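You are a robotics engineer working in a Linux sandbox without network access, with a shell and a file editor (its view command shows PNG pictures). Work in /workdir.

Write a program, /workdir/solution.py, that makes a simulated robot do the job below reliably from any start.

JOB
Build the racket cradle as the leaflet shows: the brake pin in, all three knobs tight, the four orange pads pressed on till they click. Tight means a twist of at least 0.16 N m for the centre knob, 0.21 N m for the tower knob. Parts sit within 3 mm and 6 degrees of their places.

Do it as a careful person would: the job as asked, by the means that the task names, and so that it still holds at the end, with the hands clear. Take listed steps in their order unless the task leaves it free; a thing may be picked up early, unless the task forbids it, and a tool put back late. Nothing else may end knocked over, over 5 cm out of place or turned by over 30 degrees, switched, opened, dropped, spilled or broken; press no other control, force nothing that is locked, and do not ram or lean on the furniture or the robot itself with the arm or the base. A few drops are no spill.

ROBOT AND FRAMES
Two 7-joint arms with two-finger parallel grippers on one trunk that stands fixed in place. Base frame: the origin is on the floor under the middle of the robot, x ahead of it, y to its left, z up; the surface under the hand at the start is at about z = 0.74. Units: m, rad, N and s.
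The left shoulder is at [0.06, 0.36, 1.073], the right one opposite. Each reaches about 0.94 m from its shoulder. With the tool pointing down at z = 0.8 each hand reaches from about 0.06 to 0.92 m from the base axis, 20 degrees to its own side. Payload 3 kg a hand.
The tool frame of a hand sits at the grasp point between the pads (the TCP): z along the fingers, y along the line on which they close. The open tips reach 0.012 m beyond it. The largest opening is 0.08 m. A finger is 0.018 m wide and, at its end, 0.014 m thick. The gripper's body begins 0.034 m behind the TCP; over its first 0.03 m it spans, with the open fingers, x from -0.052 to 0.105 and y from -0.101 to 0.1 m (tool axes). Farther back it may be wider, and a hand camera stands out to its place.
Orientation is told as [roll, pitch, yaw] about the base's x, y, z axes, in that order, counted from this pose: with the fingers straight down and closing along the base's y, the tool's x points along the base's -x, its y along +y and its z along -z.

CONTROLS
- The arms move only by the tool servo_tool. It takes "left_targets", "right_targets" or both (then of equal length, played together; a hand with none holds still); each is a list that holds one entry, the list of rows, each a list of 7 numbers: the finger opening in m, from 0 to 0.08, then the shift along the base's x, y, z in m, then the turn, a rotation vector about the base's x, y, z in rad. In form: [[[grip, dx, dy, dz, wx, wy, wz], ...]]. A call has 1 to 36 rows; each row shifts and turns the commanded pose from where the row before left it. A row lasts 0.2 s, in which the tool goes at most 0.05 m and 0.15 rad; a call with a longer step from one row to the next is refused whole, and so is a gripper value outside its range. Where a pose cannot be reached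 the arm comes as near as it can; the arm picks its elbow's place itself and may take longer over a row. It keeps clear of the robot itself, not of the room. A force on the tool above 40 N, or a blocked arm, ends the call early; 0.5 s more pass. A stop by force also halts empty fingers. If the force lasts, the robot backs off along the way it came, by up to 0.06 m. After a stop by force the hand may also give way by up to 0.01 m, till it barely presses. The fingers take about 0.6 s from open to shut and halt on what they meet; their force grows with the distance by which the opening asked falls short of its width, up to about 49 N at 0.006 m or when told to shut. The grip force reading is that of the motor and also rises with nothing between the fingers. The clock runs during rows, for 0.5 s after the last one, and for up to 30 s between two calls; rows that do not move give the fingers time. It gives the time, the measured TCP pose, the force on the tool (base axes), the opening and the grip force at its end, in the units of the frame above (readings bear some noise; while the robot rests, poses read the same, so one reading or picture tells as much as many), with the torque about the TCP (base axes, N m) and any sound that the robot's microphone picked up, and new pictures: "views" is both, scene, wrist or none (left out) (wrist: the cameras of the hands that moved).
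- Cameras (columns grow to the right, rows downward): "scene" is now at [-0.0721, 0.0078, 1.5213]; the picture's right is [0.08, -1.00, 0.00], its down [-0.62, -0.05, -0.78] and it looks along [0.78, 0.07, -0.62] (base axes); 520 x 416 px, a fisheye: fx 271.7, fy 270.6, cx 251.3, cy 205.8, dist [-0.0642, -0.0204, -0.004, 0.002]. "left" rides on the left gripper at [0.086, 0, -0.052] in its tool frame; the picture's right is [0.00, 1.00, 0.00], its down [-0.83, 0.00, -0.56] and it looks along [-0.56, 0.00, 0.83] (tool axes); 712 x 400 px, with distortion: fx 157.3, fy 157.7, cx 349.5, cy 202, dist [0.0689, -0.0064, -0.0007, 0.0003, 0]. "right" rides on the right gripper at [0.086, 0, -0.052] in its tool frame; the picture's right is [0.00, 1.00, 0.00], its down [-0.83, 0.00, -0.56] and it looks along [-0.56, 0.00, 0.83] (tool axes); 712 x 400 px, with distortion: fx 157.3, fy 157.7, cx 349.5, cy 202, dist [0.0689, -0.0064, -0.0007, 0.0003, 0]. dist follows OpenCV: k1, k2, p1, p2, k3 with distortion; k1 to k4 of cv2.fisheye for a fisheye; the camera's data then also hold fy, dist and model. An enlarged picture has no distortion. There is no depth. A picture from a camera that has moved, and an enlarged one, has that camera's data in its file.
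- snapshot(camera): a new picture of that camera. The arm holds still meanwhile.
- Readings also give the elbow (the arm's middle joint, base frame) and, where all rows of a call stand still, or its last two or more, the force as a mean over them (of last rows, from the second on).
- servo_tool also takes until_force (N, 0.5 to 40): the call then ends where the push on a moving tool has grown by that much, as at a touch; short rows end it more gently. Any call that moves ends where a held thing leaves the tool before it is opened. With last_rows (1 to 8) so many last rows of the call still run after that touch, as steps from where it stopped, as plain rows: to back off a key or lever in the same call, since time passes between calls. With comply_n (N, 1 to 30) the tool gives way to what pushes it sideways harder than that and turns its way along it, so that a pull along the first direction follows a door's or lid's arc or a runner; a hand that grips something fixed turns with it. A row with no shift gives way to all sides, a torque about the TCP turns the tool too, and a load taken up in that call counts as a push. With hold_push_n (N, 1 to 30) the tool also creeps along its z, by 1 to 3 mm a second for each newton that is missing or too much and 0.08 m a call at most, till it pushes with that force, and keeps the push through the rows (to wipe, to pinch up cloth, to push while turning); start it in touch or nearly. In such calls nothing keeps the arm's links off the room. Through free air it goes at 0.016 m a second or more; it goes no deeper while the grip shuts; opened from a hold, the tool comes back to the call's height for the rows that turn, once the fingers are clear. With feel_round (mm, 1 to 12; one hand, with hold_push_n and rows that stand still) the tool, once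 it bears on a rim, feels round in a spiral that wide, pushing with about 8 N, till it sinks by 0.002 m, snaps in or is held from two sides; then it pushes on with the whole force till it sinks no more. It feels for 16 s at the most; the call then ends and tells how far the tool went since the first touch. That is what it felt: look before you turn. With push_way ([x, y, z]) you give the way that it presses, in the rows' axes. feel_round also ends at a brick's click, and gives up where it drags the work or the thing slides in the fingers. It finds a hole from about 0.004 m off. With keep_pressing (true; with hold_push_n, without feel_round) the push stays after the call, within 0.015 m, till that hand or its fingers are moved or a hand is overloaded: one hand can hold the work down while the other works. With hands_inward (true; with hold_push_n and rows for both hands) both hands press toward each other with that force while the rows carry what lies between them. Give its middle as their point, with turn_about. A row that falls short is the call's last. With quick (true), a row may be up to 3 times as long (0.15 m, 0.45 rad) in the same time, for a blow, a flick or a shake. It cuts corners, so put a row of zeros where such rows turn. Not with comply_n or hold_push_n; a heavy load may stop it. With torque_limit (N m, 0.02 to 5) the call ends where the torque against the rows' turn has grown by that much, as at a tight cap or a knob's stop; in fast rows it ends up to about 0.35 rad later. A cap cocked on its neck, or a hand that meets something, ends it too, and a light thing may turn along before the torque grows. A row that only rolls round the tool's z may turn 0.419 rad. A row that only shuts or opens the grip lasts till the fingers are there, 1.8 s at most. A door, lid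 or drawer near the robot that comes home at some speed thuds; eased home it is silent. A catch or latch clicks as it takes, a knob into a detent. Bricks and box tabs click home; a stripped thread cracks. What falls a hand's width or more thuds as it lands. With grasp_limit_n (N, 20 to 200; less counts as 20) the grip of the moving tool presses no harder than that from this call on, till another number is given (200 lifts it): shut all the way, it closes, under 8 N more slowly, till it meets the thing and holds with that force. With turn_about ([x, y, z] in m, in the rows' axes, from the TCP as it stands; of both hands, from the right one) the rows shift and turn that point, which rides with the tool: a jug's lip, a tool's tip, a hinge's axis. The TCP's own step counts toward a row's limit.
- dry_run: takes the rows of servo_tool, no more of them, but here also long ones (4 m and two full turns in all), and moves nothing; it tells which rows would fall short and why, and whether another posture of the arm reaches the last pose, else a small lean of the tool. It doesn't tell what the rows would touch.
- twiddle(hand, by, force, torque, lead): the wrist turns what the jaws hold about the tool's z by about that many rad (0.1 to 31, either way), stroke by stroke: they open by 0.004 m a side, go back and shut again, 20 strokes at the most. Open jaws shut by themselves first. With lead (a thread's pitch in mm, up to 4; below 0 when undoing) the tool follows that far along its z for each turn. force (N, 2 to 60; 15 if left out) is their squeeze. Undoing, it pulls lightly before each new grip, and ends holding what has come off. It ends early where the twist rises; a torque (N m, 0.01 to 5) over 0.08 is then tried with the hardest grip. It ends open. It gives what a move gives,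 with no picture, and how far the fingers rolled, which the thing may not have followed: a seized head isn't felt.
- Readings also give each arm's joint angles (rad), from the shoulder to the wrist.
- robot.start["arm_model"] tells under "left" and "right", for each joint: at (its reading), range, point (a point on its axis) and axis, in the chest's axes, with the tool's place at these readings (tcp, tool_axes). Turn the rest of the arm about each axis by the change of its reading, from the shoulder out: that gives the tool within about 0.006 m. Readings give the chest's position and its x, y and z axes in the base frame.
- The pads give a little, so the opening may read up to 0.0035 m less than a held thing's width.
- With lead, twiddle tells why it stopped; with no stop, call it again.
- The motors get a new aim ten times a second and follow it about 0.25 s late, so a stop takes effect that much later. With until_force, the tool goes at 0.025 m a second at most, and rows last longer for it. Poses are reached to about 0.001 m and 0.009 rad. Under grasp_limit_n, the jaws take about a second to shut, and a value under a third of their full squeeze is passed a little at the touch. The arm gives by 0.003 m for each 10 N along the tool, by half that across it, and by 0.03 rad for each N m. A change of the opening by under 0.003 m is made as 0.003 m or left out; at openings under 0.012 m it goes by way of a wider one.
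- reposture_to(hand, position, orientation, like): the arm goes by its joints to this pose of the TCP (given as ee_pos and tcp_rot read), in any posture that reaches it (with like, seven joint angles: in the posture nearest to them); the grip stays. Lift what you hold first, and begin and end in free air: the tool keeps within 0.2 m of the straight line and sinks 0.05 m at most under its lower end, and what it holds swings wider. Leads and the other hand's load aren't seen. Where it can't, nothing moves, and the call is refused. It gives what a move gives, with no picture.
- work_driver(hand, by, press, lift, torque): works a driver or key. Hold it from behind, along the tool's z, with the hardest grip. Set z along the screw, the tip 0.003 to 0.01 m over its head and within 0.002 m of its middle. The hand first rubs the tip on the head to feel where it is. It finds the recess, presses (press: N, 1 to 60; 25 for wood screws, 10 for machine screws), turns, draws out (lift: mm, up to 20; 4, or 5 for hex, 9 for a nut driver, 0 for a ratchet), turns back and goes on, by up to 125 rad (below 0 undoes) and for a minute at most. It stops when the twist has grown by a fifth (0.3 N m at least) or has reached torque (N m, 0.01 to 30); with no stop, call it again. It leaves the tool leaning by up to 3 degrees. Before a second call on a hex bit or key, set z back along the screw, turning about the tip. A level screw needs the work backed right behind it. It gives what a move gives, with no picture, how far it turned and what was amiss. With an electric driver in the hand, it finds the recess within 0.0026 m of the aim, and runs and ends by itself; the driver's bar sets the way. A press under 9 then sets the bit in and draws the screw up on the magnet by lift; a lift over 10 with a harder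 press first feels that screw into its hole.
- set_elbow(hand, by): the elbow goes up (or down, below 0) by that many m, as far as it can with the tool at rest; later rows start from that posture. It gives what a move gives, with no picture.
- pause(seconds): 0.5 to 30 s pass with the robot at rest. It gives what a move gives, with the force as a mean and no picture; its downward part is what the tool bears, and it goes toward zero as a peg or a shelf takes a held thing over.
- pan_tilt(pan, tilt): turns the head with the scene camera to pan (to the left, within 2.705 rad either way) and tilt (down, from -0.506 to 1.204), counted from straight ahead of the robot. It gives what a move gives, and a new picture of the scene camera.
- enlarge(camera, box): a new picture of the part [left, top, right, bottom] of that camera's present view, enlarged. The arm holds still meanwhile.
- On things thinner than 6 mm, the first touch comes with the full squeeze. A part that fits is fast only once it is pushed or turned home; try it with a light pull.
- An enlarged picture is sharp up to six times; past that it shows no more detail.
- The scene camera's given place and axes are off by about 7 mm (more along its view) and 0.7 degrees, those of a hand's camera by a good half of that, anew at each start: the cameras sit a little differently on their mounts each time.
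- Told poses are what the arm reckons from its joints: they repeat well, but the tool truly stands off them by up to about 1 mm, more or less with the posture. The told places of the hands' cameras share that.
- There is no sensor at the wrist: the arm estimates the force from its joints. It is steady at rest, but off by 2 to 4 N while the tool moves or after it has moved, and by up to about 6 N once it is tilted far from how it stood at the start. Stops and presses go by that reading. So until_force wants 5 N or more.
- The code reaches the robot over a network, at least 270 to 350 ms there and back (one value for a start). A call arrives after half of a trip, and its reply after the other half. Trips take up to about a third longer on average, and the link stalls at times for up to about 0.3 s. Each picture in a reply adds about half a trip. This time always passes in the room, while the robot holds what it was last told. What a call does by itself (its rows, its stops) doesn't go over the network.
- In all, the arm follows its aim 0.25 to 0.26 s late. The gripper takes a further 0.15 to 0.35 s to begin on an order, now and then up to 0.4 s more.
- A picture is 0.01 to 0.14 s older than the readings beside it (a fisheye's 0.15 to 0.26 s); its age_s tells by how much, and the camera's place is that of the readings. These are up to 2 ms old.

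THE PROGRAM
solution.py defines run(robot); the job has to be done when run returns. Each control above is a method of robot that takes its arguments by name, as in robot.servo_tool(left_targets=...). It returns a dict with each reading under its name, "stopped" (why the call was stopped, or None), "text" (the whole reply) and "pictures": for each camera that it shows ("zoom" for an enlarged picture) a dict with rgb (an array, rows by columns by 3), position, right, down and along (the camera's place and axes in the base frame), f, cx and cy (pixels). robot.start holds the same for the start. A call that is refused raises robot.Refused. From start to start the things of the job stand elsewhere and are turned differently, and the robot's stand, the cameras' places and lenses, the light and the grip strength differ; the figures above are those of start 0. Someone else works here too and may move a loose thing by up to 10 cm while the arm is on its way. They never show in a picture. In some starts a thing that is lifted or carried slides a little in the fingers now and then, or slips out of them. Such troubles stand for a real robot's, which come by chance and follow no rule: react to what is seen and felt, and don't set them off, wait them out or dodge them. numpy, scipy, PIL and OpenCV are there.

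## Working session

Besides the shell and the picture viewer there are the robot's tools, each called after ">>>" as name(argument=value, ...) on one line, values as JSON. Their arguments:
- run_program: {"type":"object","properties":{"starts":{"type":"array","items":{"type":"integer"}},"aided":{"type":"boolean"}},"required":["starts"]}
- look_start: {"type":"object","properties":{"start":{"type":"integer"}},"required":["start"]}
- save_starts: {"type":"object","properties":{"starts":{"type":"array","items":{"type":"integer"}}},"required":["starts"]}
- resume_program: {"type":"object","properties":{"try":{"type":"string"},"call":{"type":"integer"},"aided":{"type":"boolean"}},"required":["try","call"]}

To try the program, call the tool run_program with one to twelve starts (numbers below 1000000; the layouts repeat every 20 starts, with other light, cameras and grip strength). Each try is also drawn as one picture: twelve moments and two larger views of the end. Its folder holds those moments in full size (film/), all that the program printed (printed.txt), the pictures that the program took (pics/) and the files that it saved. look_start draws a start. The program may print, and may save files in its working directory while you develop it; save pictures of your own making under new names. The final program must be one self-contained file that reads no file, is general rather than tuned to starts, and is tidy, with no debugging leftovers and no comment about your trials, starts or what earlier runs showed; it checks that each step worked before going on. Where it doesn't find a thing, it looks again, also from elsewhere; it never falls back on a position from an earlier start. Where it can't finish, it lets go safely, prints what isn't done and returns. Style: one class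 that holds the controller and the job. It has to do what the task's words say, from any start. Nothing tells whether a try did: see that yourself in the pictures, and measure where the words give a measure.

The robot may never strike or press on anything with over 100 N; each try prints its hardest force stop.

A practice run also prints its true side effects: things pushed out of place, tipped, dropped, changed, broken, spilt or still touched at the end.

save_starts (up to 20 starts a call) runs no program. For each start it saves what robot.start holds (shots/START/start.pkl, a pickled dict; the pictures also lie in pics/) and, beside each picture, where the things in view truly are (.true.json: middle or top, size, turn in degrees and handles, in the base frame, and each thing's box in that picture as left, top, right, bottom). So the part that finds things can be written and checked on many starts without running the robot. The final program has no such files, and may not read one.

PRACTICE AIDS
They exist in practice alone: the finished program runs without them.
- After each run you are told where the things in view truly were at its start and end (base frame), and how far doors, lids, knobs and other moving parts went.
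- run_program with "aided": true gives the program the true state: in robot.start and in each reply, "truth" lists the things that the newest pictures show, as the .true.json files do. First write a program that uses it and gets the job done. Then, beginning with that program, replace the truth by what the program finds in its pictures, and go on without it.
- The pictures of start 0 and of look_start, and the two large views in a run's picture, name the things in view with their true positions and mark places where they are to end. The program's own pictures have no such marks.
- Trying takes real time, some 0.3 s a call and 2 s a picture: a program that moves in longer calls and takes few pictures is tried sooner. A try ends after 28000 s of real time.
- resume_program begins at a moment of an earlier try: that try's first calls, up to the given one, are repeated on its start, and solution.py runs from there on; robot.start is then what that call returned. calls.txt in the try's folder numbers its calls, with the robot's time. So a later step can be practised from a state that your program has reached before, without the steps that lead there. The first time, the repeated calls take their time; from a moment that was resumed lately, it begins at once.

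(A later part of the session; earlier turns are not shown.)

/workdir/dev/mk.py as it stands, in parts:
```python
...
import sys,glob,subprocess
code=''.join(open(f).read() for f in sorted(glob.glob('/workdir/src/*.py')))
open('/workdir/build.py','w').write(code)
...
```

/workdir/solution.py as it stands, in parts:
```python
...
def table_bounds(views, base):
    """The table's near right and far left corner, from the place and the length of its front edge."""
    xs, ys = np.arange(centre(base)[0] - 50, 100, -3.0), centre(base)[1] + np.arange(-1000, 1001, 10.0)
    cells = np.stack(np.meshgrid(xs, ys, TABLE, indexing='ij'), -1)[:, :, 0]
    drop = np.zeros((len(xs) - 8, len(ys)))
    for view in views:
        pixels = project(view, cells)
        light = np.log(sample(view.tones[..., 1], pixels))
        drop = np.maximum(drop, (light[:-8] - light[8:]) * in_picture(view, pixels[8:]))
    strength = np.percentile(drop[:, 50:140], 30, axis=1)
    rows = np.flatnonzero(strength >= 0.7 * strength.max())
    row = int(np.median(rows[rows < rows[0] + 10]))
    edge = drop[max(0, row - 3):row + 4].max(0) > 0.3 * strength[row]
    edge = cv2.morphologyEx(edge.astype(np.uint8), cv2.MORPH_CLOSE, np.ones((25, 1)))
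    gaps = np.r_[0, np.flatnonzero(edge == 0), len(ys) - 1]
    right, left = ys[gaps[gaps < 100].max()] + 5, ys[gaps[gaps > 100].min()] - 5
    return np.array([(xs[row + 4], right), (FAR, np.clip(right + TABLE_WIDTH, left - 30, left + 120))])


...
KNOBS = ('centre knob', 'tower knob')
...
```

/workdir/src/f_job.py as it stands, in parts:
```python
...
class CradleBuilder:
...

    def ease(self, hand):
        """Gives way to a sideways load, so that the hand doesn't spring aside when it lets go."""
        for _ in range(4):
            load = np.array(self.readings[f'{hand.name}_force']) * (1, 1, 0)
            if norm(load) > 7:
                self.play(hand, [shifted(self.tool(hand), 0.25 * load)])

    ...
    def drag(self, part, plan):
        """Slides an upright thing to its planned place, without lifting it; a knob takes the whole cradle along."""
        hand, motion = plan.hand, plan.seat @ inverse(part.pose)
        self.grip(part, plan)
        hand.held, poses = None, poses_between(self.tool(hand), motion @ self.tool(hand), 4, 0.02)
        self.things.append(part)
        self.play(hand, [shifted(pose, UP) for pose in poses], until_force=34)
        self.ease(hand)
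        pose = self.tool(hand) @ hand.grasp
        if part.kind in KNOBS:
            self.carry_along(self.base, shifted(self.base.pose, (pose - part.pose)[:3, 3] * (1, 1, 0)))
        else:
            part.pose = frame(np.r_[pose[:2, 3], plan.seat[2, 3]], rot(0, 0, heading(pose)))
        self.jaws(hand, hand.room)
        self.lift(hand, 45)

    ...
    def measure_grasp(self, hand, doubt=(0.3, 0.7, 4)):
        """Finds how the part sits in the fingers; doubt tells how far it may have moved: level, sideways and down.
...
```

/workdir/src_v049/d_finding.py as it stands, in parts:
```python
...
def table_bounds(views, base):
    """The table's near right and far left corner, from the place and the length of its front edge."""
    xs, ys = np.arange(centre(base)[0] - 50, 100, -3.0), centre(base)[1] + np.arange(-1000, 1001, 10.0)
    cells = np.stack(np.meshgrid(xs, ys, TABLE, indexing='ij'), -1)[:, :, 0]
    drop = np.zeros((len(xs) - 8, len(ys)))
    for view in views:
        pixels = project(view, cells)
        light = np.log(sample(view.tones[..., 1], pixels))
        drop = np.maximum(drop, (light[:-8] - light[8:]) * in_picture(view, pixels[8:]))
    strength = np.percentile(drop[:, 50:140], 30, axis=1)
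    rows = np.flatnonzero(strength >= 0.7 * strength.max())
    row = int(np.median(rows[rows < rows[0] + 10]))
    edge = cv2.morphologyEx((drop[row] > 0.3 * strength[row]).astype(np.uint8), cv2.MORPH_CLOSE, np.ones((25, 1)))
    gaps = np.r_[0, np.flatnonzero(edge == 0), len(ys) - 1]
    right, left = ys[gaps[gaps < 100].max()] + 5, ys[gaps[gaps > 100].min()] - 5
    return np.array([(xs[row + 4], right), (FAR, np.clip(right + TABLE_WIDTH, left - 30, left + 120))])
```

```bash
cd /workdir; export OMP_NUM_THREADS=1 OPENBLAS_NUM_THREADS=1; cp -r src src_v050; cp src_v049/*.py src/; ls src; python - <<'E'
import re,glob
def rep(old,new):
    n=0
    for f in glob.glob('/workdir/src/*.py'):
        s=open(f).read()
        if old in s:
            assert s.count(old)==1,(f,old)
            open(f,'w').write(s.replace(old,new)); n+=1
    assert n==1,old
rep("""    edge = cv2.morphologyEx((drop[row] > 0.3 * strength[row]).astype(np.uint8), cv2.MORPH_CLOSE, np.ones((25, 1)))
""","""    edge = drop[max(0, row - 3):row + 4].max(0) > 0.3 * strength[row]
    edge = cv2.morphologyEx(edge.astype(np.uint8), cv2.MORPH_CLOSE, np.ones((25, 1)))
""")
new=open('/workdir/src_v050/f_job.py').read()
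i=new.index('    def ease(self, hand):'); j=new.index('    def ',i+10)
ease=new[i:j]; nxt=new[j:new.index('\n',j)+1]
rep(nxt, ease+nxt)
k=new.index("                self.ease(hand)\n                if hand.held.kind in KNOBS:")
before=new[new.rfind('\n',0,k-1)+1:k]
print(repr(before))
rep(before, before+"""                self.ease(hand)
                if hand.held.kind in KNOBS:
                    self.measure_grasp(hand)
""")
E
diff <(cat src_v049/*.py) <(cat src/*.py); grep -n -B14 -A12 "self.ease(hand)" src/f_job.py; python dev/mk.py final && python dev/lint.py | grep -v shadows; awk 'length>120' solution.py | wc -l; python -c "import solution; print(solution.run)"; cp solution.py dev/final_v051.py; rm -rf src_v051; cp -r src src_v051; wc -l solution.py
```

```text
a_geometry.py
b_models.py
c_edges.py
d_finding.py
e_reach.py
f_job.py
'                self.play(hand, [self.tool(hand)] * 2, hold_push_n=8, feel_round=4, push_way=[0, 0, -1])\n'
855c855,856
<     edge = cv2.morphologyEx((drop[row] > 0.3 * strength[row]).astype(np.uint8), cv2.MORPH_CLOSE, np.ones((25, 1)))
---
>     edge = drop[max(0, row - 3):row + 4].max(0) > 0.3 * strength[row]
>     edge = cv2.morphologyEx(edge.astype(np.uint8), cv2.MORPH_CLOSE, np.ones((25, 1)))
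1244a1246,1252
>     def ease(self, hand):
>         """Gives way to a sideways load, so that the hand doesn't spring aside when it lets go."""
>         for _ in range(4):
>             load = np.array(self.readings[f'{hand.name}_force']) * (1, 1, 0)
>             if norm(load) > 7:
>                 self.play(hand, [shifted(self.tool(hand), 0.25 * load)])
> 
2016a2025,2027
>                 self.ease(hand)
>                 if hand.held.kind in KNOBS:
>                     self.measure_grasp(hand)
880-        for _ in range(4):
881-            self.aim_at(hand, carrier, apply(carrier.pose @ seat, np.zeros(3)) + fit.entry * UP, above(fit.entry + 25))
882-            self.travel(hand, above(fit.entry + 22))
883-            self.measure_grasp(hand)
884-            seated_hand = apply(above(0), hand_points(hand.room, hand.held_width))
885-            end = max(fit.short - 1, 1 + overlap(self.ground(2), seated_hand))
886-            if end > fit.on or not self.reaches(hand, above(end), self.ground(2)):
887-                raise RuntimeError(f'the {hand.held.kind} has slid too far in the fingers')
888-            self.move(hand, above(fit.entry + 14), step=6)
889-            self.feel_down(hand, above(fit.entry + 5), step=3)
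890-            if self.feel_down(hand, above(end), step=2) > 3:
891-                self.feel_down(hand, above(end), force=12, step=2)
892-            if height() > (fit.short + 3 if hand.held.kind in KNOBS else fit.on):
893-                self.play(hand, [self.tool(hand)] * 2, hold_push_n=8, feel_round=4, push_way=[0, 0, -1])
894:                self.ease(hand)
895-                if hand.held.kind in KNOBS:
896-                    self.measure_grasp(hand)
897-                if max(fit.on, end + 3) < height() < fit.entry - 3:
898-                    self.feel_down(hand, shifted(self.tool(hand), (end - height()) * UP), force=10, step=2)
899-            on = height() < fit.on + 1 and norm((self.tool(hand) - above(0))[:2, 3]) < 6
900-            if on or not self.draw_up(hand, fit.entry + 12 - height()):
901-                part = self.let_go(hand, 20 if is_round(hand.held.kind) else 35)
902-                part.carrier, part.seat = carrier, seat
903-                return part
904-            if hand.held.kind == 'pin':
905-                self.find_cradle()
906-                if abs(self.askew(*self.of('bar'))) > 0.04:
built 2412 lines {'final': 1}
unused def run
unused def __init__
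classes ['CradleBuilder']
0
<function run at 0x7f621a667e20>
2411 solution.py
```

>>> run_program(starts=[254,255,256,257,258,259,260,261,262,263])

```text
start 254: the program ran to its end; ended at 2393 s after 940 calls; force stops 0; side effects: none; picture: runs/051_start254/film.png
truly, at the start (base frame, m): cradle base middle [0.614, 0.221, 0.78], turned -28.0 degrees; thrust ring middle [0.802, -0.155, 0.752], turned 90.0 degrees; turntable bar middle [0.838, 0.155, 0.79], turned -84.0 degrees; brake pin middle [0.784, -0.239, 0.757], turned 75.0 degrees; tower block middle [0.73, -0.099, 0.773], turned -90.0 degrees; shoulder arm middle [0.792, 0.579, 0.776], turned -7.0 degrees; head support middle [0.583, 0.567, 0.775], turned -92.0 degrees; tower block middle [0.73, -0.209, 0.773], turned -90.0 degrees; shoulder arm middle [0.678, 0.511, 0.776], turned -2.0 degrees; head support middle [0.58, 0.481, 0.775], turned -49.0 degrees; centre knob middle [0.802, -0.09, 0.757], turned 90.0 degrees; tower knob middle [0.74, -0.157, 0.757], turned -3.0 degrees; shoulder pad middle [0.606, -0.072, 0.761], turned -118.0 degrees; shoulder pad middle [0.659, -0.254, 0.761], turned 117.0 degrees; tower knob middle [0.655, -0.205, 0.757], turned 90.0 degrees; shoulder pad middle [0.668, -0.128, 0.761], turned 64.0 degrees
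truly, at the end (base frame, m): cradle base middle [0.611, 0.21, 0.78], turned -36.0 degrees; thrust ring middle [0.611, 0.21, 0.784], turned 101.0 degrees; turntable bar middle [0.611, 0.209, 0.839], turned -37.0 degrees; brake pin middle [0.654, 0.177, 0.792], turned 142.0 degrees; tower block middle [0.73, 0.121, 0.826], turned -37.0 degrees; shoulder arm middle [0.714, 0.132, 0.879], turned -37.0 degrees; head support middle [0.498, 0.292, 0.888], turned 140.0 degrees; tower block middle [0.491, 0.297, 0.826], turned -35.0 degrees; shoulder arm middle [0.507, 0.286, 0.879], turned 143.0 degrees; head support middle [0.722, 0.126, 0.888], turned -34.0 degrees; centre knob middle [0.611, 0.21, 0.81], turned -16.0 degrees; tower knob middle [0.482, 0.304, 0.882], turned -17.0 degrees; shoulder pad middle [0.588, 0.336, 0.905], turned -83.0 degrees; shoulder pad middle [0.74, 0.223, 0.905], turned 134.0 degrees; tower knob middle [0.739, 0.114, 0.882], turned 79.0 degrees; shoulder pad middle [0.482, 0.195, 0.905], turned 90.0 degrees
Setback: the centre knob slipped out of the fingers.
Setback: the block slipped out of the fingers.
The cradle is built.

start 255: the program ran to its end; ended at 2426 s after 1005 calls; force stops 0; side effects: none; picture: runs/051_start255/film.png
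truly, at the start (base frame, m): cradle base middle [0.525, 0.22, 0.78], turned -98.0 degrees; thrust ring middle [0.702, -0.155, 0.752], turned 90.0 degrees; turntable bar middle [0.722, 0.176, 0.79], turned -108.0 degrees; brake pin middle [0.498, -0.189, 0.757], turned -50.0 degrees; tower block middle [0.63, -0.099, 0.773], turned -90.0 degrees; shoulder arm middle [0.685, 0.545, 0.776], turned 0.0 degrees; head support middle [0.456, 0.574, 0.775], turned 98.0 degrees; tower block middle [0.613, -0.166, 0.773], turned -77.0 degrees; shoulder arm middle [0.57, 0.545, 0.776], turned 0.0 degrees; head support middle [0.462, 0.485, 0.775], turned -87.0 degrees; centre knob middle [0.702, -0.09, 0.757], turned 90.0 degrees; tower knob middle [0.464, -0.136, 0.757], turned -59.0 degrees; shoulder pad middle [0.555, -0.051, 0.761], turned 143.0 degrees; shoulder pad middle [0.643, -0.258, 0.761], turned 37.0 degrees; tower knob middle [0.543, -0.194, 0.757], turned -95.0 degrees; shoulder pad middle [0.594, -0.281, 0.752], turned 177.0 degrees
truly, at the end (base frame, m): cradle base middle [0.526, 0.219, 0.78], turned -98.0 degrees; thrust ring middle [0.526, 0.219, 0.784], turned -177.0 degrees; turntable bar middle [0.525, 0.219, 0.839], turned -99.0 degrees; brake pin middle [0.518, 0.165, 0.793], turned 85.0 degrees; tower block middle [0.549, 0.365, 0.826], turned -99.0 degrees; shoulder arm middle [0.505, 0.09, 0.879], turned -100.0 degrees; head support middle [0.547, 0.357, 0.888], turned 77.0 degrees; tower block middle [0.501, 0.071, 0.826], turned -95.0 degrees; shoulder arm middle [0.545, 0.346, 0.879], turned 81.0 degrees; head support middle [0.504, 0.08, 0.888], turned -103.0 degrees; centre knob middle [0.526, 0.219, 0.81], turned -18.0 degrees;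 tower knob middle [0.5, 0.061, 0.882], turned -74.0 degrees; shoulder pad middle [0.627, 0.298, 0.905], turned 153.0 degrees; shoulder pad middle [0.425, 0.14, 0.905], turned 63.0 degrees; tower knob middle [0.55, 0.377, 0.882], turned -101.0 degrees; shoulder pad middle [0.598, 0.11, 0.905], turned -40.0 degrees
Setback: the arm has moved.
Setback: the arm slipped out of the fingers.
Setback: the arm slipped out of the fingers.
The cradle is built.

start 256: the program ran to its end; ended at 2252 s after 955 calls; force stops 0; side effects: none; picture: runs/051_start256/film.png
truly, at the start (base frame, m): cradle base middle [0.646, 0.141, 0.78], turned -61.0 degrees; thrust ring middle [0.752, -0.155, 0.752], turned 90.0 degrees; turntable bar middle [0.818, 0.171, 0.79], turned -91.0 degrees; brake pin middle [0.731, -0.211, 0.757], turned -19.0 degrees; tower block middle [0.667, -0.147, 0.773], turned -157.0 degrees; shoulder arm middle [0.737, 0.541, 0.776], turned 2.0 degrees; head support middle [0.523, 0.588, 0.775], turned -88.0 degrees; tower block middle [0.68, -0.209, 0.773], turned -90.0 degrees; shoulder arm middle [0.622, 0.538, 0.776], turned 2.0 degrees; head support middle [0.526, 0.483, 0.775], turned -88.0 degrees; centre knob middle [0.752, -0.09, 0.757], turned 90.0 degrees; tower knob middle [0.63, -0.084, 0.757], turned -130.0 degrees; shoulder pad middle [0.505, -0.036, 0.753], turned 61.0 degrees; shoulder pad middle [0.601, -0.137, 0.761], turned -179.0 degrees; tower knob middle [0.582, -0.219, 0.757], turned 16.0 degrees; shoulder pad middle [0.559, -0.163, 0.761], turned -64.0 degrees
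truly, at the end (base frame, m): cradle base middle [0.646, 0.141, 0.78], turned -61.0 degrees; thrust ring middle [0.647, 0.141, 0.784], turned 119.0 degrees; turntable bar middle [0.647, 0.141, 0.839], turned -61.0 degrees; brake pin middle [0.673, 0.094, 0.792], turned 121.0 degrees; tower block middle [0.574, 0.271, 0.826], turned -62.0 degrees; shoulder arm middle [0.708, 0.027, 0.879], turned -61.0 degrees; head support middle [0.578, 0.263, 0.888], turned 116.0 degrees; tower block middle [0.718, 0.01, 0.826], turned -61.0 degrees; shoulder arm middle [0.583, 0.254, 0.879], turned 119.0 degrees; head support middle [0.713, 0.019, 0.888], turned -59.0 degrees; centre knob middle [0.646, 0.141, 0.81], turned 50.0 degrees; tower knob middle [0.569, 0.281, 0.882], turned 156.0 degrees; shoulder pad middle [0.614, 0.015, 0.905], turned 60.0 degrees; shoulder pad middle [0.677, 0.266, 0.905], turned -174.0 degrees; tower knob middle [0.724, 0.001, 0.882], turned -33.0 degrees; shoulder pad middle [0.523, 0.181, 0.905], turned -45.0 degrees
Setback: the bar slipped out of the fingers.
The cradle is built.

start 257: the program ran to its end; ended at 2264 s after 953 calls; force stops 0; side effects: none; picture: runs/051_start257/film.png
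truly, at the start (base frame, m): cradle base middle [0.414, 0.001, 0.78], turned 114.0 degrees; thrust ring middle [0.552, -0.405, 0.752], turned 90.0 degrees; turntable bar middle [0.595, -0.103, 0.79], turned -94.0 degrees; brake pin middle [0.361, -0.405, 0.757], turned 136.0 degrees; tower block middle [0.48, -0.349, 0.773], turned -90.0 degrees; shoulder arm middle [0.537, 0.295, 0.776], turned 7.0 degrees; head support middle [0.343, 0.344, 0.775], turned -81.0 degrees; tower block middle [0.501, -0.508, 0.773], turned -90.0 degrees; shoulder arm middle [0.423, 0.28, 0.776], turned 7.0 degrees; head support middle [0.348, 0.195, 0.775], turned 94.0 degrees; centre knob middle [0.552, -0.34, 0.757], turned 90.0 degrees; tower knob middle [0.482, -0.437, 0.757], turned -67.0 degrees; shoulder pad middle [0.295, -0.286, 0.753], turned 74.0 degrees; shoulder pad middle [0.308, -0.414, 0.761], turned 82.0 degrees; tower knob middle [0.405, -0.455, 0.757], turned 90.0 degrees; shoulder pad middle [0.415, -0.414, 0.761], turned 86.0 degrees
truly, at the end (base frame, m): cradle base middle [0.414, 0.001, 0.78], turned 113.0 degrees; thrust ring middle [0.414, 0.001, 0.784], turned 128.0 degrees; turntable bar middle [0.413, 0.001, 0.839], turned -67.0 degrees; brake pin middle [0.393, 0.051, 0.793], turned -68.0 degrees; tower block middle [0.356, 0.139, 0.826], turned -67.0 degrees; shoulder arm middle [0.464, -0.118, 0.879], turned -67.0 degrees; head support middle [0.469, -0.127, 0.888], turned -71.0 degrees; tower block middle [0.472, -0.136, 0.826], turned -68.0 degrees; shoulder arm middle [0.363, 0.119, 0.879], turned 114.0 degrees; head support middle [0.358, 0.129, 0.888], turned 109.0 degrees; centre knob middle [0.414, 0.001, 0.81], turned 6.0 degrees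; tower knob middle [0.351, 0.148, 0.882], turned -82.0 degrees; shoulder pad middle [0.37, -0.12, 0.905], turned 82.0 degrees; shoulder pad middle [0.532, -0.052, 0.905], turned 121.0 degrees; tower knob middle [0.476, -0.146, 0.882], turned 31.0 degrees; shoulder pad middle [0.457, 0.122, 0.905], turned 126.0 degrees
Setback: the fingers met something on their way to the pin.
The cradle is built.

start 258: the program ran to its end; ended at 2148 s after 887 calls; force stops 0; side effects: none; picture: runs/051_start258/film.png
truly, at the start (base frame, m): cradle base middle [0.568, 0.168, 0.78], turned 19.0 degrees; thrust ring middle [0.752, -0.205, 0.752], turned 90.0 degrees; turntable bar middle [0.772, 0.118, 0.79], turned 85.0 degrees; brake pin middle [0.55, -0.229, 0.757], turned 103.0 degrees; tower block middle [0.692, -0.204, 0.773], turned -98.0 degrees; shoulder arm middle [0.748, 0.461, 0.776], turned 0.0 degrees; head support middle [0.536, 0.512, 0.775], turned -90.0 degrees; tower block middle [0.67, -0.308, 0.773], turned -21.0 degrees; shoulder arm middle [0.633, 0.46, 0.776], turned 0.0 degrees; head support middle [0.547, 0.39, 0.775], turned 102.0 degrees; centre knob middle [0.752, -0.14, 0.757], turned 90.0 degrees; tower knob middle [0.605, -0.155, 0.757], turned 90.0 degrees; shoulder pad middle [0.598, -0.101, 0.761], turned 176.0 degrees; shoulder pad middle [0.532, -0.273, 0.761], turned -148.0 degrees; tower knob middle [0.606, -0.264, 0.757], turned -171.0 degrees; shoulder pad middle [0.629, -0.208, 0.761], turned 158.0 degrees
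truly, at the end (base frame, m): cradle base middle [0.567, 0.168, 0.78], turned 19.0 degrees; thrust ring middle [0.568, 0.169, 0.784], turned 152.0 degrees; turntable bar middle [0.568, 0.169, 0.839], turned 19.0 degrees; brake pin middle [0.619, 0.186, 0.793], turned -175.0 degrees; tower block middle [0.428, 0.12, 0.826], turned -164.0 degrees; shoulder arm middle [0.69, 0.212, 0.879], turned 19.0 degrees; head support middle [0.436, 0.123, 0.888], turned -164.0 degrees; tower block middle [0.709, 0.218, 0.826], turned -161.0 degrees; shoulder arm middle [0.446, 0.127, 0.879], turned -162.0 degrees; head support middle [0.7, 0.215, 0.888], turned 15.0 degrees; centre knob middle [0.567, 0.168, 0.81], turned -33.0 degrees; tower knob middle [0.719, 0.221, 0.882], turned 108.0 degrees; shoulder pad middle [0.685, 0.117, 0.905], turned -170.0 degrees; shoulder pad middle [0.507, 0.054, 0.905], turned -132.0 degrees; tower knob middle [0.417, 0.117, 0.882], turned -158.0 degrees; shoulder pad middle [0.451, 0.221, 0.905], turned -179.0 degrees
Setback: the centre knob has moved.
The cradle is built.

start 259: the program ran to its end; ended at 2244 s after 927 calls; force stops 0; side effects: none; picture: runs/051_start259/film.png
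truly, at the start (base frame, m): cradle base middle [0.551, 0.199, 0.78], turned 95.0 degrees; thrust ring middle [0.652, -0.155, 0.752], turned 90.0 degrees; turntable bar middle [0.717, 0.163, 0.79], turned -82.0 degrees; brake pin middle [0.475, -0.235, 0.757], turned -73.0 degrees; tower block middle [0.581, -0.145, 0.773], turned -30.0 degrees; shoulder arm middle [0.634, 0.543, 0.776], turned 5.0 degrees; head support middle [0.489, 0.616, 0.775], turned 89.0 degrees; tower block middle [0.58, -0.209, 0.773], turned -90.0 degrees; shoulder arm middle [0.515, 0.461, 0.776], turned -170.0 degrees; head support middle [0.427, 0.474, 0.775], turned -85.0 degrees; centre knob middle [0.652, -0.09, 0.757], turned 90.0 degrees; tower knob middle [0.491, -0.134, 0.757], turned -85.0 degrees; shoulder pad middle [0.433, -0.077, 0.761], turned 90.0 degrees; shoulder pad middle [0.408, -0.128, 0.761], turned 60.0 degrees; tower knob middle [0.534, -0.225, 0.757], turned -173.0 degrees; shoulder pad middle [0.517, -0.083, 0.761], turned -22.0 degrees
truly, at the end (base frame, m): cradle base middle [0.551, 0.199, 0.78], turned 95.0 degrees; thrust ring middle [0.551, 0.199, 0.784], turned 115.0 degrees; turntable bar middle [0.551, 0.199, 0.839], turned -85.0 degrees; brake pin middle [0.545, 0.254, 0.792], turned 95.0 degrees; tower block middle [0.537, 0.348, 0.826], turned -85.0 degrees; shoulder arm middle [0.539, 0.328, 0.879], turned 96.0 degrees; head support middle [0.538, 0.338, 0.888], turned 94.0 degrees; tower block middle [0.565, 0.051, 0.826], turned -86.0 degrees; shoulder arm middle [0.563, 0.07, 0.879], turned -85.0 degrees; head support middle [0.564, 0.06, 0.888], turned -88.0 degrees; centre knob middle [0.551, 0.199, 0.81], turned 109.0 degrees; tower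 knob middle [0.537, 0.359, 0.882], turned -104.0 degrees; shoulder pad middle [0.455, 0.284, 0.906], turned 118.0 degrees; shoulder pad middle [0.648, 0.113, 0.905], turned 84.0 degrees; tower knob middle [0.566, 0.04, 0.882], turned -173.0 degrees; shoulder pad middle [0.63, 0.301, 0.906], turned 17.0 degrees
The cradle is built.

start 260: the program ran to its end; ended at 1244 s after 605 calls; force stops 0; side effects: none; picture: runs/051_start260/film.png
truly, at the start (base frame, m): cradle base middle [0.436, 0.152, 0.78], turned 160.0 degrees; thrust ring middle [0.53, -0.251, 0.752], turned -79.0 degrees; turntable bar middle [0.664, 0.1, 0.79], turned -96.0 degrees; brake pin middle [0.364, -0.248, 0.757], turned -17.0 degrees; tower block middle [0.382, -0.336, 0.773], turned 118.0 degrees; shoulder arm middle [0.57, 0.423, 0.776], turned 2.0 degrees; head support middle [0.353, 0.478, 0.775], turned 69.0 degrees; tower block middle [0.468, -0.322, 0.773], turned 57.0 degrees; shoulder arm middle [0.455, 0.419, 0.776], turned 2.0 degrees; head support middle [0.36, 0.365, 0.775], turned -88.0 degrees; centre knob middle [0.602, -0.19, 0.757], turned 90.0 degrees; tower knob middle [0.455, -0.205, 0.757], turned 90.0 degrees; shoulder pad middle [0.482, -0.12, 0.752], turned -9.0 degrees; shoulder pad middle [0.531, -0.182, 0.761], turned -109.0 degrees; tower knob middle [0.357, -0.187, 0.757], turned 65.0 degrees; shoulder pad middle [0.538, -0.33, 0.761], turned 127.0 degrees
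truly, at the end (base frame, m): cradle base middle [0.436, 0.152, 0.78], turned 160.0 degrees; thrust ring middle [0.436, 0.152, 0.784], turned -71.0 degrees; turntable bar middle [0.436, 0.153, 0.839], turned -20.0 degrees; brake pin middle [0.384, 0.17, 0.792], turned 172.0 degrees; tower block middle [0.576, 0.103, 0.826], turned 160.0 degrees; shoulder arm middle [0.57, 0.423, 0.776], turned 2.0 degrees; head support middle [0.353, 0.478, 0.775], turned 69.0 degrees; tower block middle [0.296, 0.203, 0.826], turned -19.0 degrees; shoulder arm middle [0.457, 0.419, 0.776], turned 1.0 degrees; head support middle [0.36, 0.365, 0.775], turned -88.0 degrees; centre knob middle [0.436, 0.152, 0.81], turned -16.0 degrees; tower knob middle [0.455, -0.205, 0.757], turned 90.0 degrees; shoulder pad middle [0.482, -0.12, 0.752], turned -9.0 degrees; shoulder pad middle [0.531, -0.182, 0.761], turned -109.0 degrees; tower knob middle [0.357, -0.187, 0.757], turned 65.0 degrees; shoulder pad middle [0.538, -0.33, 0.761], turned 127.0 degrees
Setback: the arm has slid too far in the fingers.
Setback: the arm has slid too far in the fingers.
Setback: the arm has slid too far in the fingers.
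Setback: the arm has slid too far in the fingers.
Setback: the arm has slid too far in the fingers.
Setback: the arm has slid too far in the fingers.
Setback: the arm has slid too far in the fingers.
Setback: the arm has slid too far in the fingers.
Broke off: there were too many setbacks.
Not done: arm, arm, support, support, tower knob, tower knob, pad, pad, pad, pad.

start 261: the program ran to its end; ended at 2238 s after 908 calls; force stops 0; side effects: none; picture: runs/051_start261/film.png
truly, at the start (base frame, m): cradle base middle [0.577, 0.127, 0.78], turned 130.0 degrees; thrust ring middle [0.752, -0.205, 0.752], turned 90.0 degrees; turntable bar middle [0.775, 0.134, 0.79], turned -103.0 degrees; brake pin middle [0.537, -0.184, 0.757], turned -10.0 degrees; tower block middle [0.68, -0.149, 0.773], turned -90.0 degrees; shoulder arm middle [0.754, 0.459, 0.776], turned -1.0 degrees; head support middle [0.543, 0.518, 0.775], turned -91.0 degrees; tower block middle [0.596, -0.308, 0.773], turned -159.0 degrees; shoulder arm middle [0.639, 0.462, 0.776], turned -1.0 degrees; head support middle [0.541, 0.413, 0.775], turned -91.0 degrees; centre knob middle [0.691, -0.286, 0.757], turned 3.0 degrees; tower knob middle [0.521, -0.248, 0.757], turned -101.0 degrees; shoulder pad middle [0.528, -0.111, 0.761], turned -97.0 degrees; shoulder pad middle [0.622, -0.201, 0.761], turned -138.0 degrees; tower knob middle [0.759, -0.309, 0.757], turned 178.0 degrees; shoulder pad middle [0.529, -0.302, 0.761], turned 27.0 degrees
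truly, at the end (base frame, m): cradle base middle [0.577, 0.128, 0.78], turned 129.0 degrees; thrust ring middle [0.576, 0.127, 0.784], turned 114.0 degrees; turntable bar middle [0.576, 0.128, 0.839], turned -51.0 degrees; brake pin middle [0.542, 0.17, 0.792], turned 138.0 degrees; tower block middle [0.482, 0.243, 0.826], turned -51.0 degrees; shoulder arm middle [0.658, 0.028, 0.879], turned -51.0 degrees; head support middle [0.489, 0.236, 0.888], turned 132.0 degrees; tower block middle [0.67, 0.012, 0.826], turned 129.0 degrees; shoulder arm middle [0.495, 0.228, 0.879], turned 129.0 degrees; head support middle [0.665, 0.02, 0.888], turned -52.0 degrees; centre knob middle [0.577, 0.128, 0.81], turned 10.0 degrees; tower knob middle [0.677, 0.004, 0.882], turned -144.0 degrees; shoulder pad middle [0.585, 0.256, 0.905], turned -63.0 degrees; shoulder pad middle [0.449, 0.145, 0.906], turned -102.0 degrees; tower knob middle [0.475, 0.252, 0.882], turned 160.0 degrees; shoulder pad middle [0.704, 0.11, 0.905], turned 53.0 degrees
The cradle is built.

start 262: the program ran to its end; ended at 2226 s after 852 calls; force stops 0; side effects: none; picture: runs/051_start262/film.png
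truly, at the start (base frame, m): cradle base middle [0.55, 0.13, 0.78], turned 169.0 degrees; thrust ring middle [0.693, -0.256, 0.752], turned 87.0 degrees; turntable bar middle [0.722, 0.091, 0.79], turned 93.0 degrees; brake pin middle [0.689, -0.321, 0.776], turned 87.0 degrees; tower block middle [0.486, -0.264, 0.773], turned 87.0 degrees; shoulder arm middle [0.684, 0.453, 0.776], turned 7.0 degrees; head support middle [0.467, 0.48, 0.775], turned -83.0 degrees; tower block middle [0.629, -0.355, 0.773], turned -75.0 degrees; shoulder arm middle [0.57, 0.439, 0.776], turned 7.0 degrees; head support middle [0.48, 0.376, 0.775], turned -83.0 degrees; centre knob middle [0.697, -0.191, 0.757], turned 87.0 degrees; tower knob middle [0.538, -0.236, 0.757], turned -90.0 degrees; shoulder pad middle [0.556, -0.151, 0.761], turned 92.0 degrees; shoulder pad middle [0.459, -0.195, 0.761], turned -118.0 degrees; tower knob middle [0.519, -0.344, 0.757], turned 66.0 degrees; shoulder pad middle [0.62, -0.297, 0.761], turned 111.0 degrees
truly, at the end (base frame, m): cradle base middle [0.55, 0.13, 0.78], turned 169.0 degrees; thrust ring middle [0.55, 0.131, 0.784], turned 77.0 degrees; turntable bar middle [0.55, 0.129, 0.839], turned 169.0 degrees; brake pin middle [0.496, 0.14, 0.793], turned 132.0 degrees; tower block middle [0.696, 0.1, 0.826], turned 168.0 degrees; shoulder arm middle [0.677, 0.104, 0.879], turned -11.0 degrees; head support middle [0.413, 0.156, 0.888], turned 165.0 degrees; tower block middle [0.405, 0.159, 0.826], turned -9.0 degrees; shoulder arm middle [0.424, 0.155, 0.879], turned 169.0 degrees; head support middle [0.687, 0.102, 0.888], turned -15.0 degrees; centre knob middle [0.55, 0.13, 0.81], turned -37.0 degrees; tower knob middle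 [0.393, 0.161, 0.882], turned -79.0 degrees; shoulder pad middle [0.475, 0.234, 0.905], turned 109.0 degrees; shoulder pad middle [0.441, 0.062, 0.905], turned -90.0 degrees; tower knob middle [0.707, 0.098, 0.882], turned 68.0 degrees; shoulder pad middle [0.626, 0.024, 0.905], turned 110.0 degrees
The cradle is built.

start 263: the program ran to its end; ended at 2197 s after 905 calls; force stops 0; side effects: none; picture: runs/051_start263/film.png
truly, at the start (base frame, m): cradle base middle [0.668, 0.174, 0.78], turned -93.0 degrees; thrust ring middle [0.752, -0.205, 0.752], turned 90.0 degrees; turntable bar middle [0.807, 0.13, 0.79], turned -92.0 degrees; brake pin middle [0.517, -0.222, 0.757], turned 58.0 degrees; tower block middle [0.682, -0.139, 0.773], turned 105.0 degrees; shoulder arm middle [0.738, 0.464, 0.776], turned 6.0 degrees; head support middle [0.487, 0.569, 0.772], turned 115.0 degrees; tower block middle [0.67, -0.305, 0.773], turned 99.0 degrees; shoulder arm middle [0.624, 0.453, 0.776], turned 6.0 degrees; head support middle [0.536, 0.4, 0.775], turned 113.0 degrees; centre knob middle [0.761, -0.136, 0.757], turned -65.0 degrees; tower knob middle [0.605, -0.155, 0.757], turned 90.0 degrees; shoulder pad middle [0.548, -0.118, 0.761], turned -175.0 degrees; shoulder pad middle [0.6, -0.292, 0.761], turned -58.0 degrees; tower knob middle [0.534, -0.282, 0.757], turned -48.0 degrees; shoulder pad middle [0.637, -0.205, 0.761], turned 137.0 degrees
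truly, at the end (base frame, m): cradle base middle [0.668, 0.174, 0.78], turned -93.0 degrees; thrust ring middle [0.668, 0.175, 0.784], turned -7.0 degrees; turntable bar middle [0.669, 0.175, 0.839], turned -93.0 degrees; brake pin middle [0.665, 0.119, 0.793], turned 96.0 degrees; tower block middle [0.676, 0.323, 0.826], turned -93.0 degrees; shoulder arm middle [0.661, 0.046, 0.879], turned -93.0 degrees; head support middle [0.661, 0.036, 0.888], turned -91.0 degrees; tower block middle [0.66, 0.027, 0.826], turned 86.0 degrees; shoulder arm middle [0.675, 0.303, 0.879], turned 87.0 degrees; head support middle [0.675, 0.314, 0.888], turned 85.0 degrees; centre knob middle [0.668, 0.174, 0.81], turned -78.0 degrees; tower knob middle [0.677, 0.335, 0.882], turned 78.0 degrees; shoulder pad middle [0.761, 0.263, 0.905], turned -152.0 degrees; shoulder pad middle [0.751, 0.076, 0.905], turned -42.0 degrees; tower knob middle [0.66, 0.015, 0.882], turned -38.0 degrees; shoulder pad middle [0.585, 0.274, 0.906], turned 156.0 degrees
Setback: the tower knob has moved.
The cradle is built.
```

```bash
cd /workdir; cmp solution.py dev/final_v051.py && echo same; ls runs/051_start260 runs/051_start260/pics | head -30; cat runs/051_start260/printed.txt; wc -l runs/051_start260/calls.txt; cat /tmp/dev46.py
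```

```text
same
runs/051_start260:
calls.txt
film
film.png
pics
printed.txt
solution.py

runs/051_start260/pics:
000_left.json
000_left.png
000_right.json
000_right.png
000_scene.json
000_scene.png
003_zoom.json
003_zoom.png
008_zoom.json
008_zoom.png
012_zoom.json
012_zoom.png
016_zoom.json
016_zoom.png
020_zoom.json
020_zoom.png
024_zoom.json
024_zoom.png
027_zoom.json
027_zoom.png
031_zoom.json
Setback: the arm has slid too far in the fingers.
Setback: the arm has slid too far in the fingers.
Setback: the arm has slid too far in the fingers.
Setback: the arm has slid too far in the fingers.
Setback: the arm has slid too far in the fingers.
Setback: the arm has slid too far in the fingers.
Setback: the arm has slid too far in the fingers.
Setback: the arm has slid too far in the fingers.
Broke off: there were too many setbacks.
Not done: arm, arm, support, support, tower knob, tower knob, pad, pad, pad, pad.
605 runs/051_start260/calls.txt
import numpy as np
D={
129:"518 30 -90|518 30|518 31 -90|518 -25|518 180 90,518 -118 89|518 -98 -90,518 160 89|518 -109 -93,518 171 87|518 30|518 -129,519 191|606 -63,430 -64,605 124",
149:"518 30 -91|518 30|519 31 -91|517 -25|521 180 88,516 -118 89|516 -99 -91,522 160 89|516 -109 -95,521 170 87|518 30|515 -129,522 191|428 -62,604 -65,609 123",
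136:"646 141 -61|645 140|645 140 -62|672 92|575 271 -62,716 8 -61|707 26 -62,583 254 118|578 263 115,712 17 -65|646 141|569 281,721 -1|613 15,677 265,522 181",
137:"411 -3 111|411 -3|411 -2 -69|391 48|357 137 -70,464 -142 -70|457 -123 -69,365 118 111|461 -133 -72,361 128 111|411 -3|354 147,468 -152|363 -121,527 -60,460 117",
138:"568 168 19|568 169|568 169 20|620 187|708 219 -162,428 118 19|690 212 20,446 125 -161|437 121 -162,700 216 18|568 168|719 222,417 115|627 283,508 54,450 220",
139:"551 199 95|551 199|551 199 -85|546 254|537 348 -88,564 51 -86|540 328 94,562 70 -85|539 338 94,563 60 -86|551 199|537 359,565 40|630 300,647 113,471 98",
140:"436 152 160|436 152|435 152 -20|384 170|575 101 158,295 201 -23|557 107 -20,315 196 160|566 104 -19,304 200 160|436 152|285 206,585 97|553 201,377 267,494 36",
141:"577 127 130|577 128|577 127 -50|541 169|481 242 -50,672 13 129|660 27 -50,494 227 130|487 234 128,666 19 -52|577 127|679 4,475 250|584 256,449 144,705 111",
142:"550 130 169|550 130|549 130 169|496 141|695 102 170,404 158 -9|676 107 -11,422 155 169|412 156 166,686 105 -14|550 130|392 160,707 101|474 234,440 61,659 200",
143:"667 174 -93|668 174|668 175 -93|665 119|676 323 -93,660 25 87|660 45 -93,674 304 87|660 36 -95,675 314 84|667 174|676 335,659 15|760 264,750 75,584 274",
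144:"441 172 -149|441 173|441 172 -149|393 145|569 248 30,313 97 -150|552 238 30,330 106 -150|561 244 27,321 101 -150|441 172|579 254,303 91|316 200,566 144,478 297",
145:"426 145 128|425 145|425 145 -52|391 189|517 29 -53,333 263 129|345 247 127,505 43 -52|338 255 125,511 35 -52|426 145|524 20,326 271|414 17,296 166,436 273"}
names='base ring bar pin block arm support cknob tknob pad'.split()
X={'ring':(0,0),'bar':(0,0),'pin':(55,0),'block':(149,0),'arm':(129,0),'support':(139.5,0),'cknob':(0,0),'tknob':(160,0),'pad':(93.6,88.5)}
R=lambda a:np.array([[np.cos(a),-np.sin(a)],[np.sin(a),np.cos(a)]])
for s,t in D.items():
    P={n:[np.array(x.split(),float) for x in g.split(',')] for n,g in zip(names,t.split('|'))}
    for ref in ('base','bar'):
        b=P[ref][0]; out=[]
        for n in names[1:]:
            d=max(np.linalg.norm(np.abs((p[:2]-b[:2])@R(np.radians(b[2])))-X[n]) for p in P[n])
            a=max([abs((p[2]-b[2]+90)%180-90) for p in P[n] if len(p)>2],default=None)
            out.append('%s %.1f%s'%(n,d,'' if a is None else '/%d°'%a))
        w=0
        for p in P['pad']:
            w=max(w,min(np.linalg.norm(p-(a[:2]+R(np.radians(a[2]))@(-35.4,y))) for a in P['arm'] for y in(-88.5,88.5)))
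        print(s,ref.ljust(4),' '.join(out),'pad-on-arm %.1f'%w)
```

View /workdir/runs/051_start260/film.png

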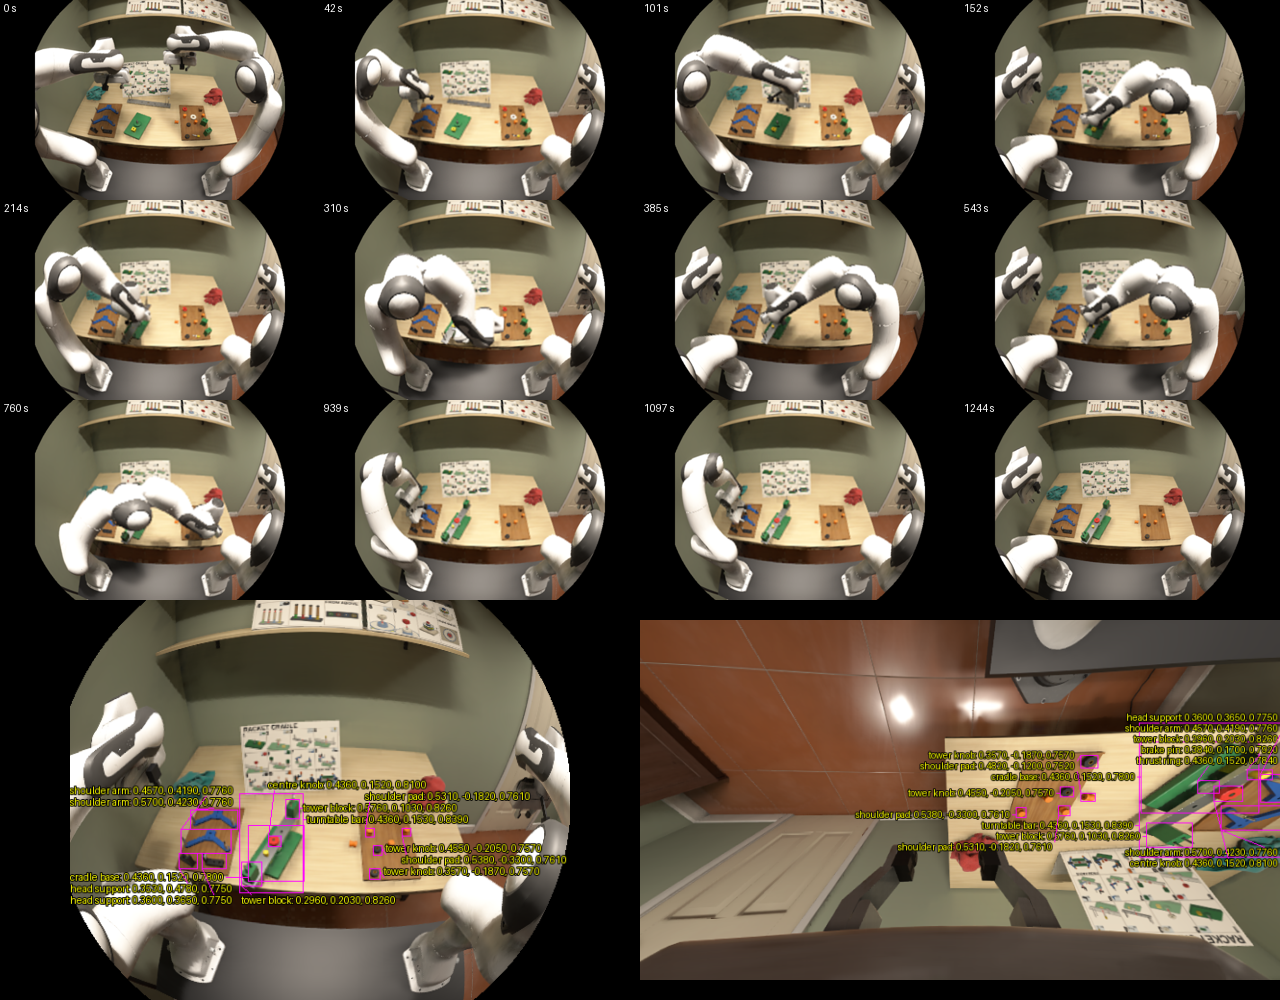

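```bash
cd /workdir; export OMP_NUM_THREADS=1 OPENBLAS_NUM_THREADS=1; python - <<'E'
src=open('/tmp/dev46.py').read()
i=src.index('D={'); j=src.index("names=")
D='''D={
254:"611 210 -36|611 210|611 209 -37|654 177|730 121 -37,491 297 -35|714 132 -37,507 286 143|498 292 140,722 126 -34|611 210|482 304,739 114|588 336,740 223,482 195",
255:"526 219 -98|526 219|525 219 -99|518 165|549 365 -99,501 71 -95|505 90 -100,545 346 81|547 357 77,504 80 -103|526 219|500 61,550 377|627 298,425 140,598 110",
256:"646 141 -61|647 141|647 141 -61|673 94|574 271 -62,718 10 -61|708 27 -61,583 254 119|578 263 116,713 19 -59|646 141|569 281,724 1|614 15,677 266,523 181",
257:"414 1 113|414 1|413 1 -67|393 51|356 139 -67,472 -136 -68|464 -118 -67,363 119 114|469 -127 -71,358 129 109|414 1|351 148,476 -146|370 -120,532 -52,457 122",
258:"567 168 19|568 169|568 169 19|619 186|428 120 -164,709 218 -161|690 212 19,446 127 -162|436 123 -164,700 215 15|567 168|719 221,417 117|685 117,507 54,451 221",
259:"551 199 95|551 199|551 199 -85|545 254|537 348 -85,565 51 -86|539 328 96,563 70 -85|538 338 94,564 60 -88|551 199|537 359,566 40|455 284,648 113,630 301",
261:"577 128 129|576 127|576 128 -51|542 170|482 243 -51,670 12 129|658 28 -51,495 228 129|489 236 132,665 20 -52|577 128|677 4,475 252|585 256,449 145,704 110",
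262:"550 130 169|550 131|550 129 169|496 140|696 100 168,405 159 -9|677 104 -11,424 155 169|413 156 165,687 102 -15|550 130|393 161,707 98|475 234,441 62,626 24",
263:"668 174 -93|668 175|669 175 -93|665 119|676 323 -93,660 27 86|661 46 -93,675 303 87|661 36 -91,675 314 85|668 174|677 335,660 15|761 263,751 76,585 274"}
'''
exec(src[:i]+D+src[j:])
E
ls -l --time-style=full-iso runs/051_start2*/film.png runs/051_start260/solution.py | awk '{print $7,$9}'; ls runs/051_start254/film; sed -n '395,440p' runs/051_start260/calls.txt | cut -c1-260
```

```text
254 base ring 0.0 bar 1.0/1° pin 1.6 block 2.1/1° arm 2.6/1° support 2.7/4° cknob 0.0 tknob 2.4 pad 3.8 pad-on-arm 1.4
254 bar  ring 1.0 bar 0.0/0° pin 1.4 block 1.9/2° arm 1.2/0° support 1.9/3° cknob 1.0 tknob 1.8 pad 1.5 pad-on-arm 1.4
255 base ring 0.0 bar 1.0/1° pin 0.6 block 4.3/3° arm 3.3/2° support 2.7/5° cknob 0.0 tknob 3.8 pad 4.8 pad-on-arm 1.0
255 bar  ring 1.0 bar 0.0/0° pin 1.6 block 1.4/4° arm 1.6/1° support 1.5/4° cknob 1.0 tknob 0.0 pad 2.7 pad-on-arm 1.0
256 base ring 1.0 bar 1.0/0° pin 1.2 block 0.7/1° arm 1.3/0° support 0.6/3° cknob 0.0 tknob 0.6 pad 1.2 pad-on-arm 0.9
256 bar  ring 0.0 bar 0.0/0° pin 1.3 block 1.4/1° arm 1.9/0° support 1.6/3° cknob 1.0 tknob 0.6 pad 2.0 pad-on-arm 0.9
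257 base ring 0.0 bar 1.0/0° pin 0.8 block 0.9/1° arm 1.0/1° support 1.5/4° cknob 0.0 tknob 0.6 pad 1.9 pad-on-arm 1.4
257 bar  ring 1.0 bar 0.0/0° pin 1.6 block 1.5/1° arm 0.8/1° support 1.5/4° cknob 1.0 tknob 0.6 pad 1.9 pad-on-arm 1.4
258 base ring 1.4 bar 1.4/0° pin 0.1 block 2.0/3° arm 2.3/1° support 1.9/4° cknob 0.0 tknob 1.7 pad 2.3 pad-on-arm 1.7
258 bar  ring 0.0 bar 0.0/0° pin 1.4 block 1.0/3° arm 1.0/1° support 0.6/4° cknob 1.4 tknob 0.3 pad 1.6 pad-on-arm 1.7
259 base ring 0.0 bar 0.0/0° pin 1.2 block 1.2/1° arm 0.9/1° support 0.8/3° cknob 0.0 tknob 1.1 pad 1.4 pad-on-arm 1.3
259 bar  ring 0.0 bar 0.0/0° pin 1.2 block 1.2/1° arm 0.9/1° support 0.8/3° cknob 0.0 tknob 1.1 pad 1.4 pad-on-arm 1.3
261 base ring 1.4 bar 1.0/0° pin 0.8 block 1.5/0° arm 0.9/0° support 0.5/3° cknob 0.0 tknob 1.4 pad 1.9 pad-on-arm 1.3
261 bar  ring 1.0 bar 0.0/0° pin 1.0 block 0.8/0° arm 0.9/0° support 1.3/3° cknob 1.0 tknob 0.5 pad 1.0 pad-on-arm 1.3
262 base ring 1.0 bar 1.0/0° pin 0.5 block 1.6/2° arm 1.4/0° support 1.4/4° cknob 0.0 tknob 1.5 pad 1.6 pad-on-arm 1.3
262 bar  ring 2.0 bar 0.0/0° pin 0.5 block 2.0/2° arm 1.5/0° support 0.4/4° cknob 1.0 tknob 1.5 pad 2.0 pad-on-arm 1.3
263 base ring 1.0 bar 1.4/0° pin 0.1 block 1.8/1° arm 0.9/0° support 1.3/2° cknob 0.0 tknob 1.4 pad 2.0 pad-on-arm 1.7
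263 bar  ring 1.0 bar 0.0/0° pin 1.6 block 1.4/1° arm 1.3/0° support 1.3/2° cknob 1.4 tknob 0.7 pad 1.7 pad-on-arm 1.7
00:00:00.000000000 runs/051_start254/film.png
00:00:00.000000000 runs/051_start255/film.png
00:00:00.000000000 runs/051_start256/film.png
00:00:00.000000000 runs/051_start257/film.png
00:00:00.000000000 runs/051_start258/film.png
00:00:00.000000000 runs/051_start259/film.png
00:00:00.000000000 runs/051_start260/film.png
04:09:39.146343200 runs/051_start260/solution.py
00:00:00.000000000 runs/051_start261/film.png
00:00:00.000000000 runs/051_start262/film.png
00:00:00.000000000 runs/051_start263/film.png
00_0s.png
01_58s.png
02_111s.png
03_228s.png
04_353s.png
05_555s.png
06_787s.png
07_971s.png
08_1200s.png
09_1646s.png
10_2038s.png
11_2393s.png
395 880.5 s servo_tool
396 881.8 s pause
397 882.1 s enlarge
398 884.1 s servo_tool
399 887.0 s servo_tool
400 889.9 s reposture_to
401 891.3 s pause
402 891.6 s enlarge
403 893.6 s servo_tool
404 894.9 s pause
405 895.2 s enlarge
406 898.9 s reposture_to
407 900.7 s servo_tool
408 902.9 s servo_tool
409 905.0 s servo_tool
410 906.4 s servo_tool
411 908.0 s servo_tool
412 909.2 s servo_tool
413 911.3 s servo_tool
414 912.6 s pause
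415 912.9 s enlarge
416 916.7 s servo_tool
417 918.0 s pause
418 918.4 s enlarge
419 921.3 s servo_tool
420 922.6 s pause
421 923.0 s enlarge
422 927.0 s servo_tool
423 928.3 s pause
424 928.6 s enlarge
425 931.5 s servo_tool
426 933.1 s servo_tool
427 935.0 s servo_tool
428 936.4 s pause
429 936.7 s enlarge
430 938.8 s servo_tool
431 941.6 s servo_tool
432 944.6 s reposture_to
433 946.0 s pause
434 946.3 s enlarge
435 947.9 s servo_tool
436 949.2 s pause
437 949.6 s enlarge
438 953.2 s reposture_to
439 955.1 s servo_tool
440 957.3 s servo_tool
```

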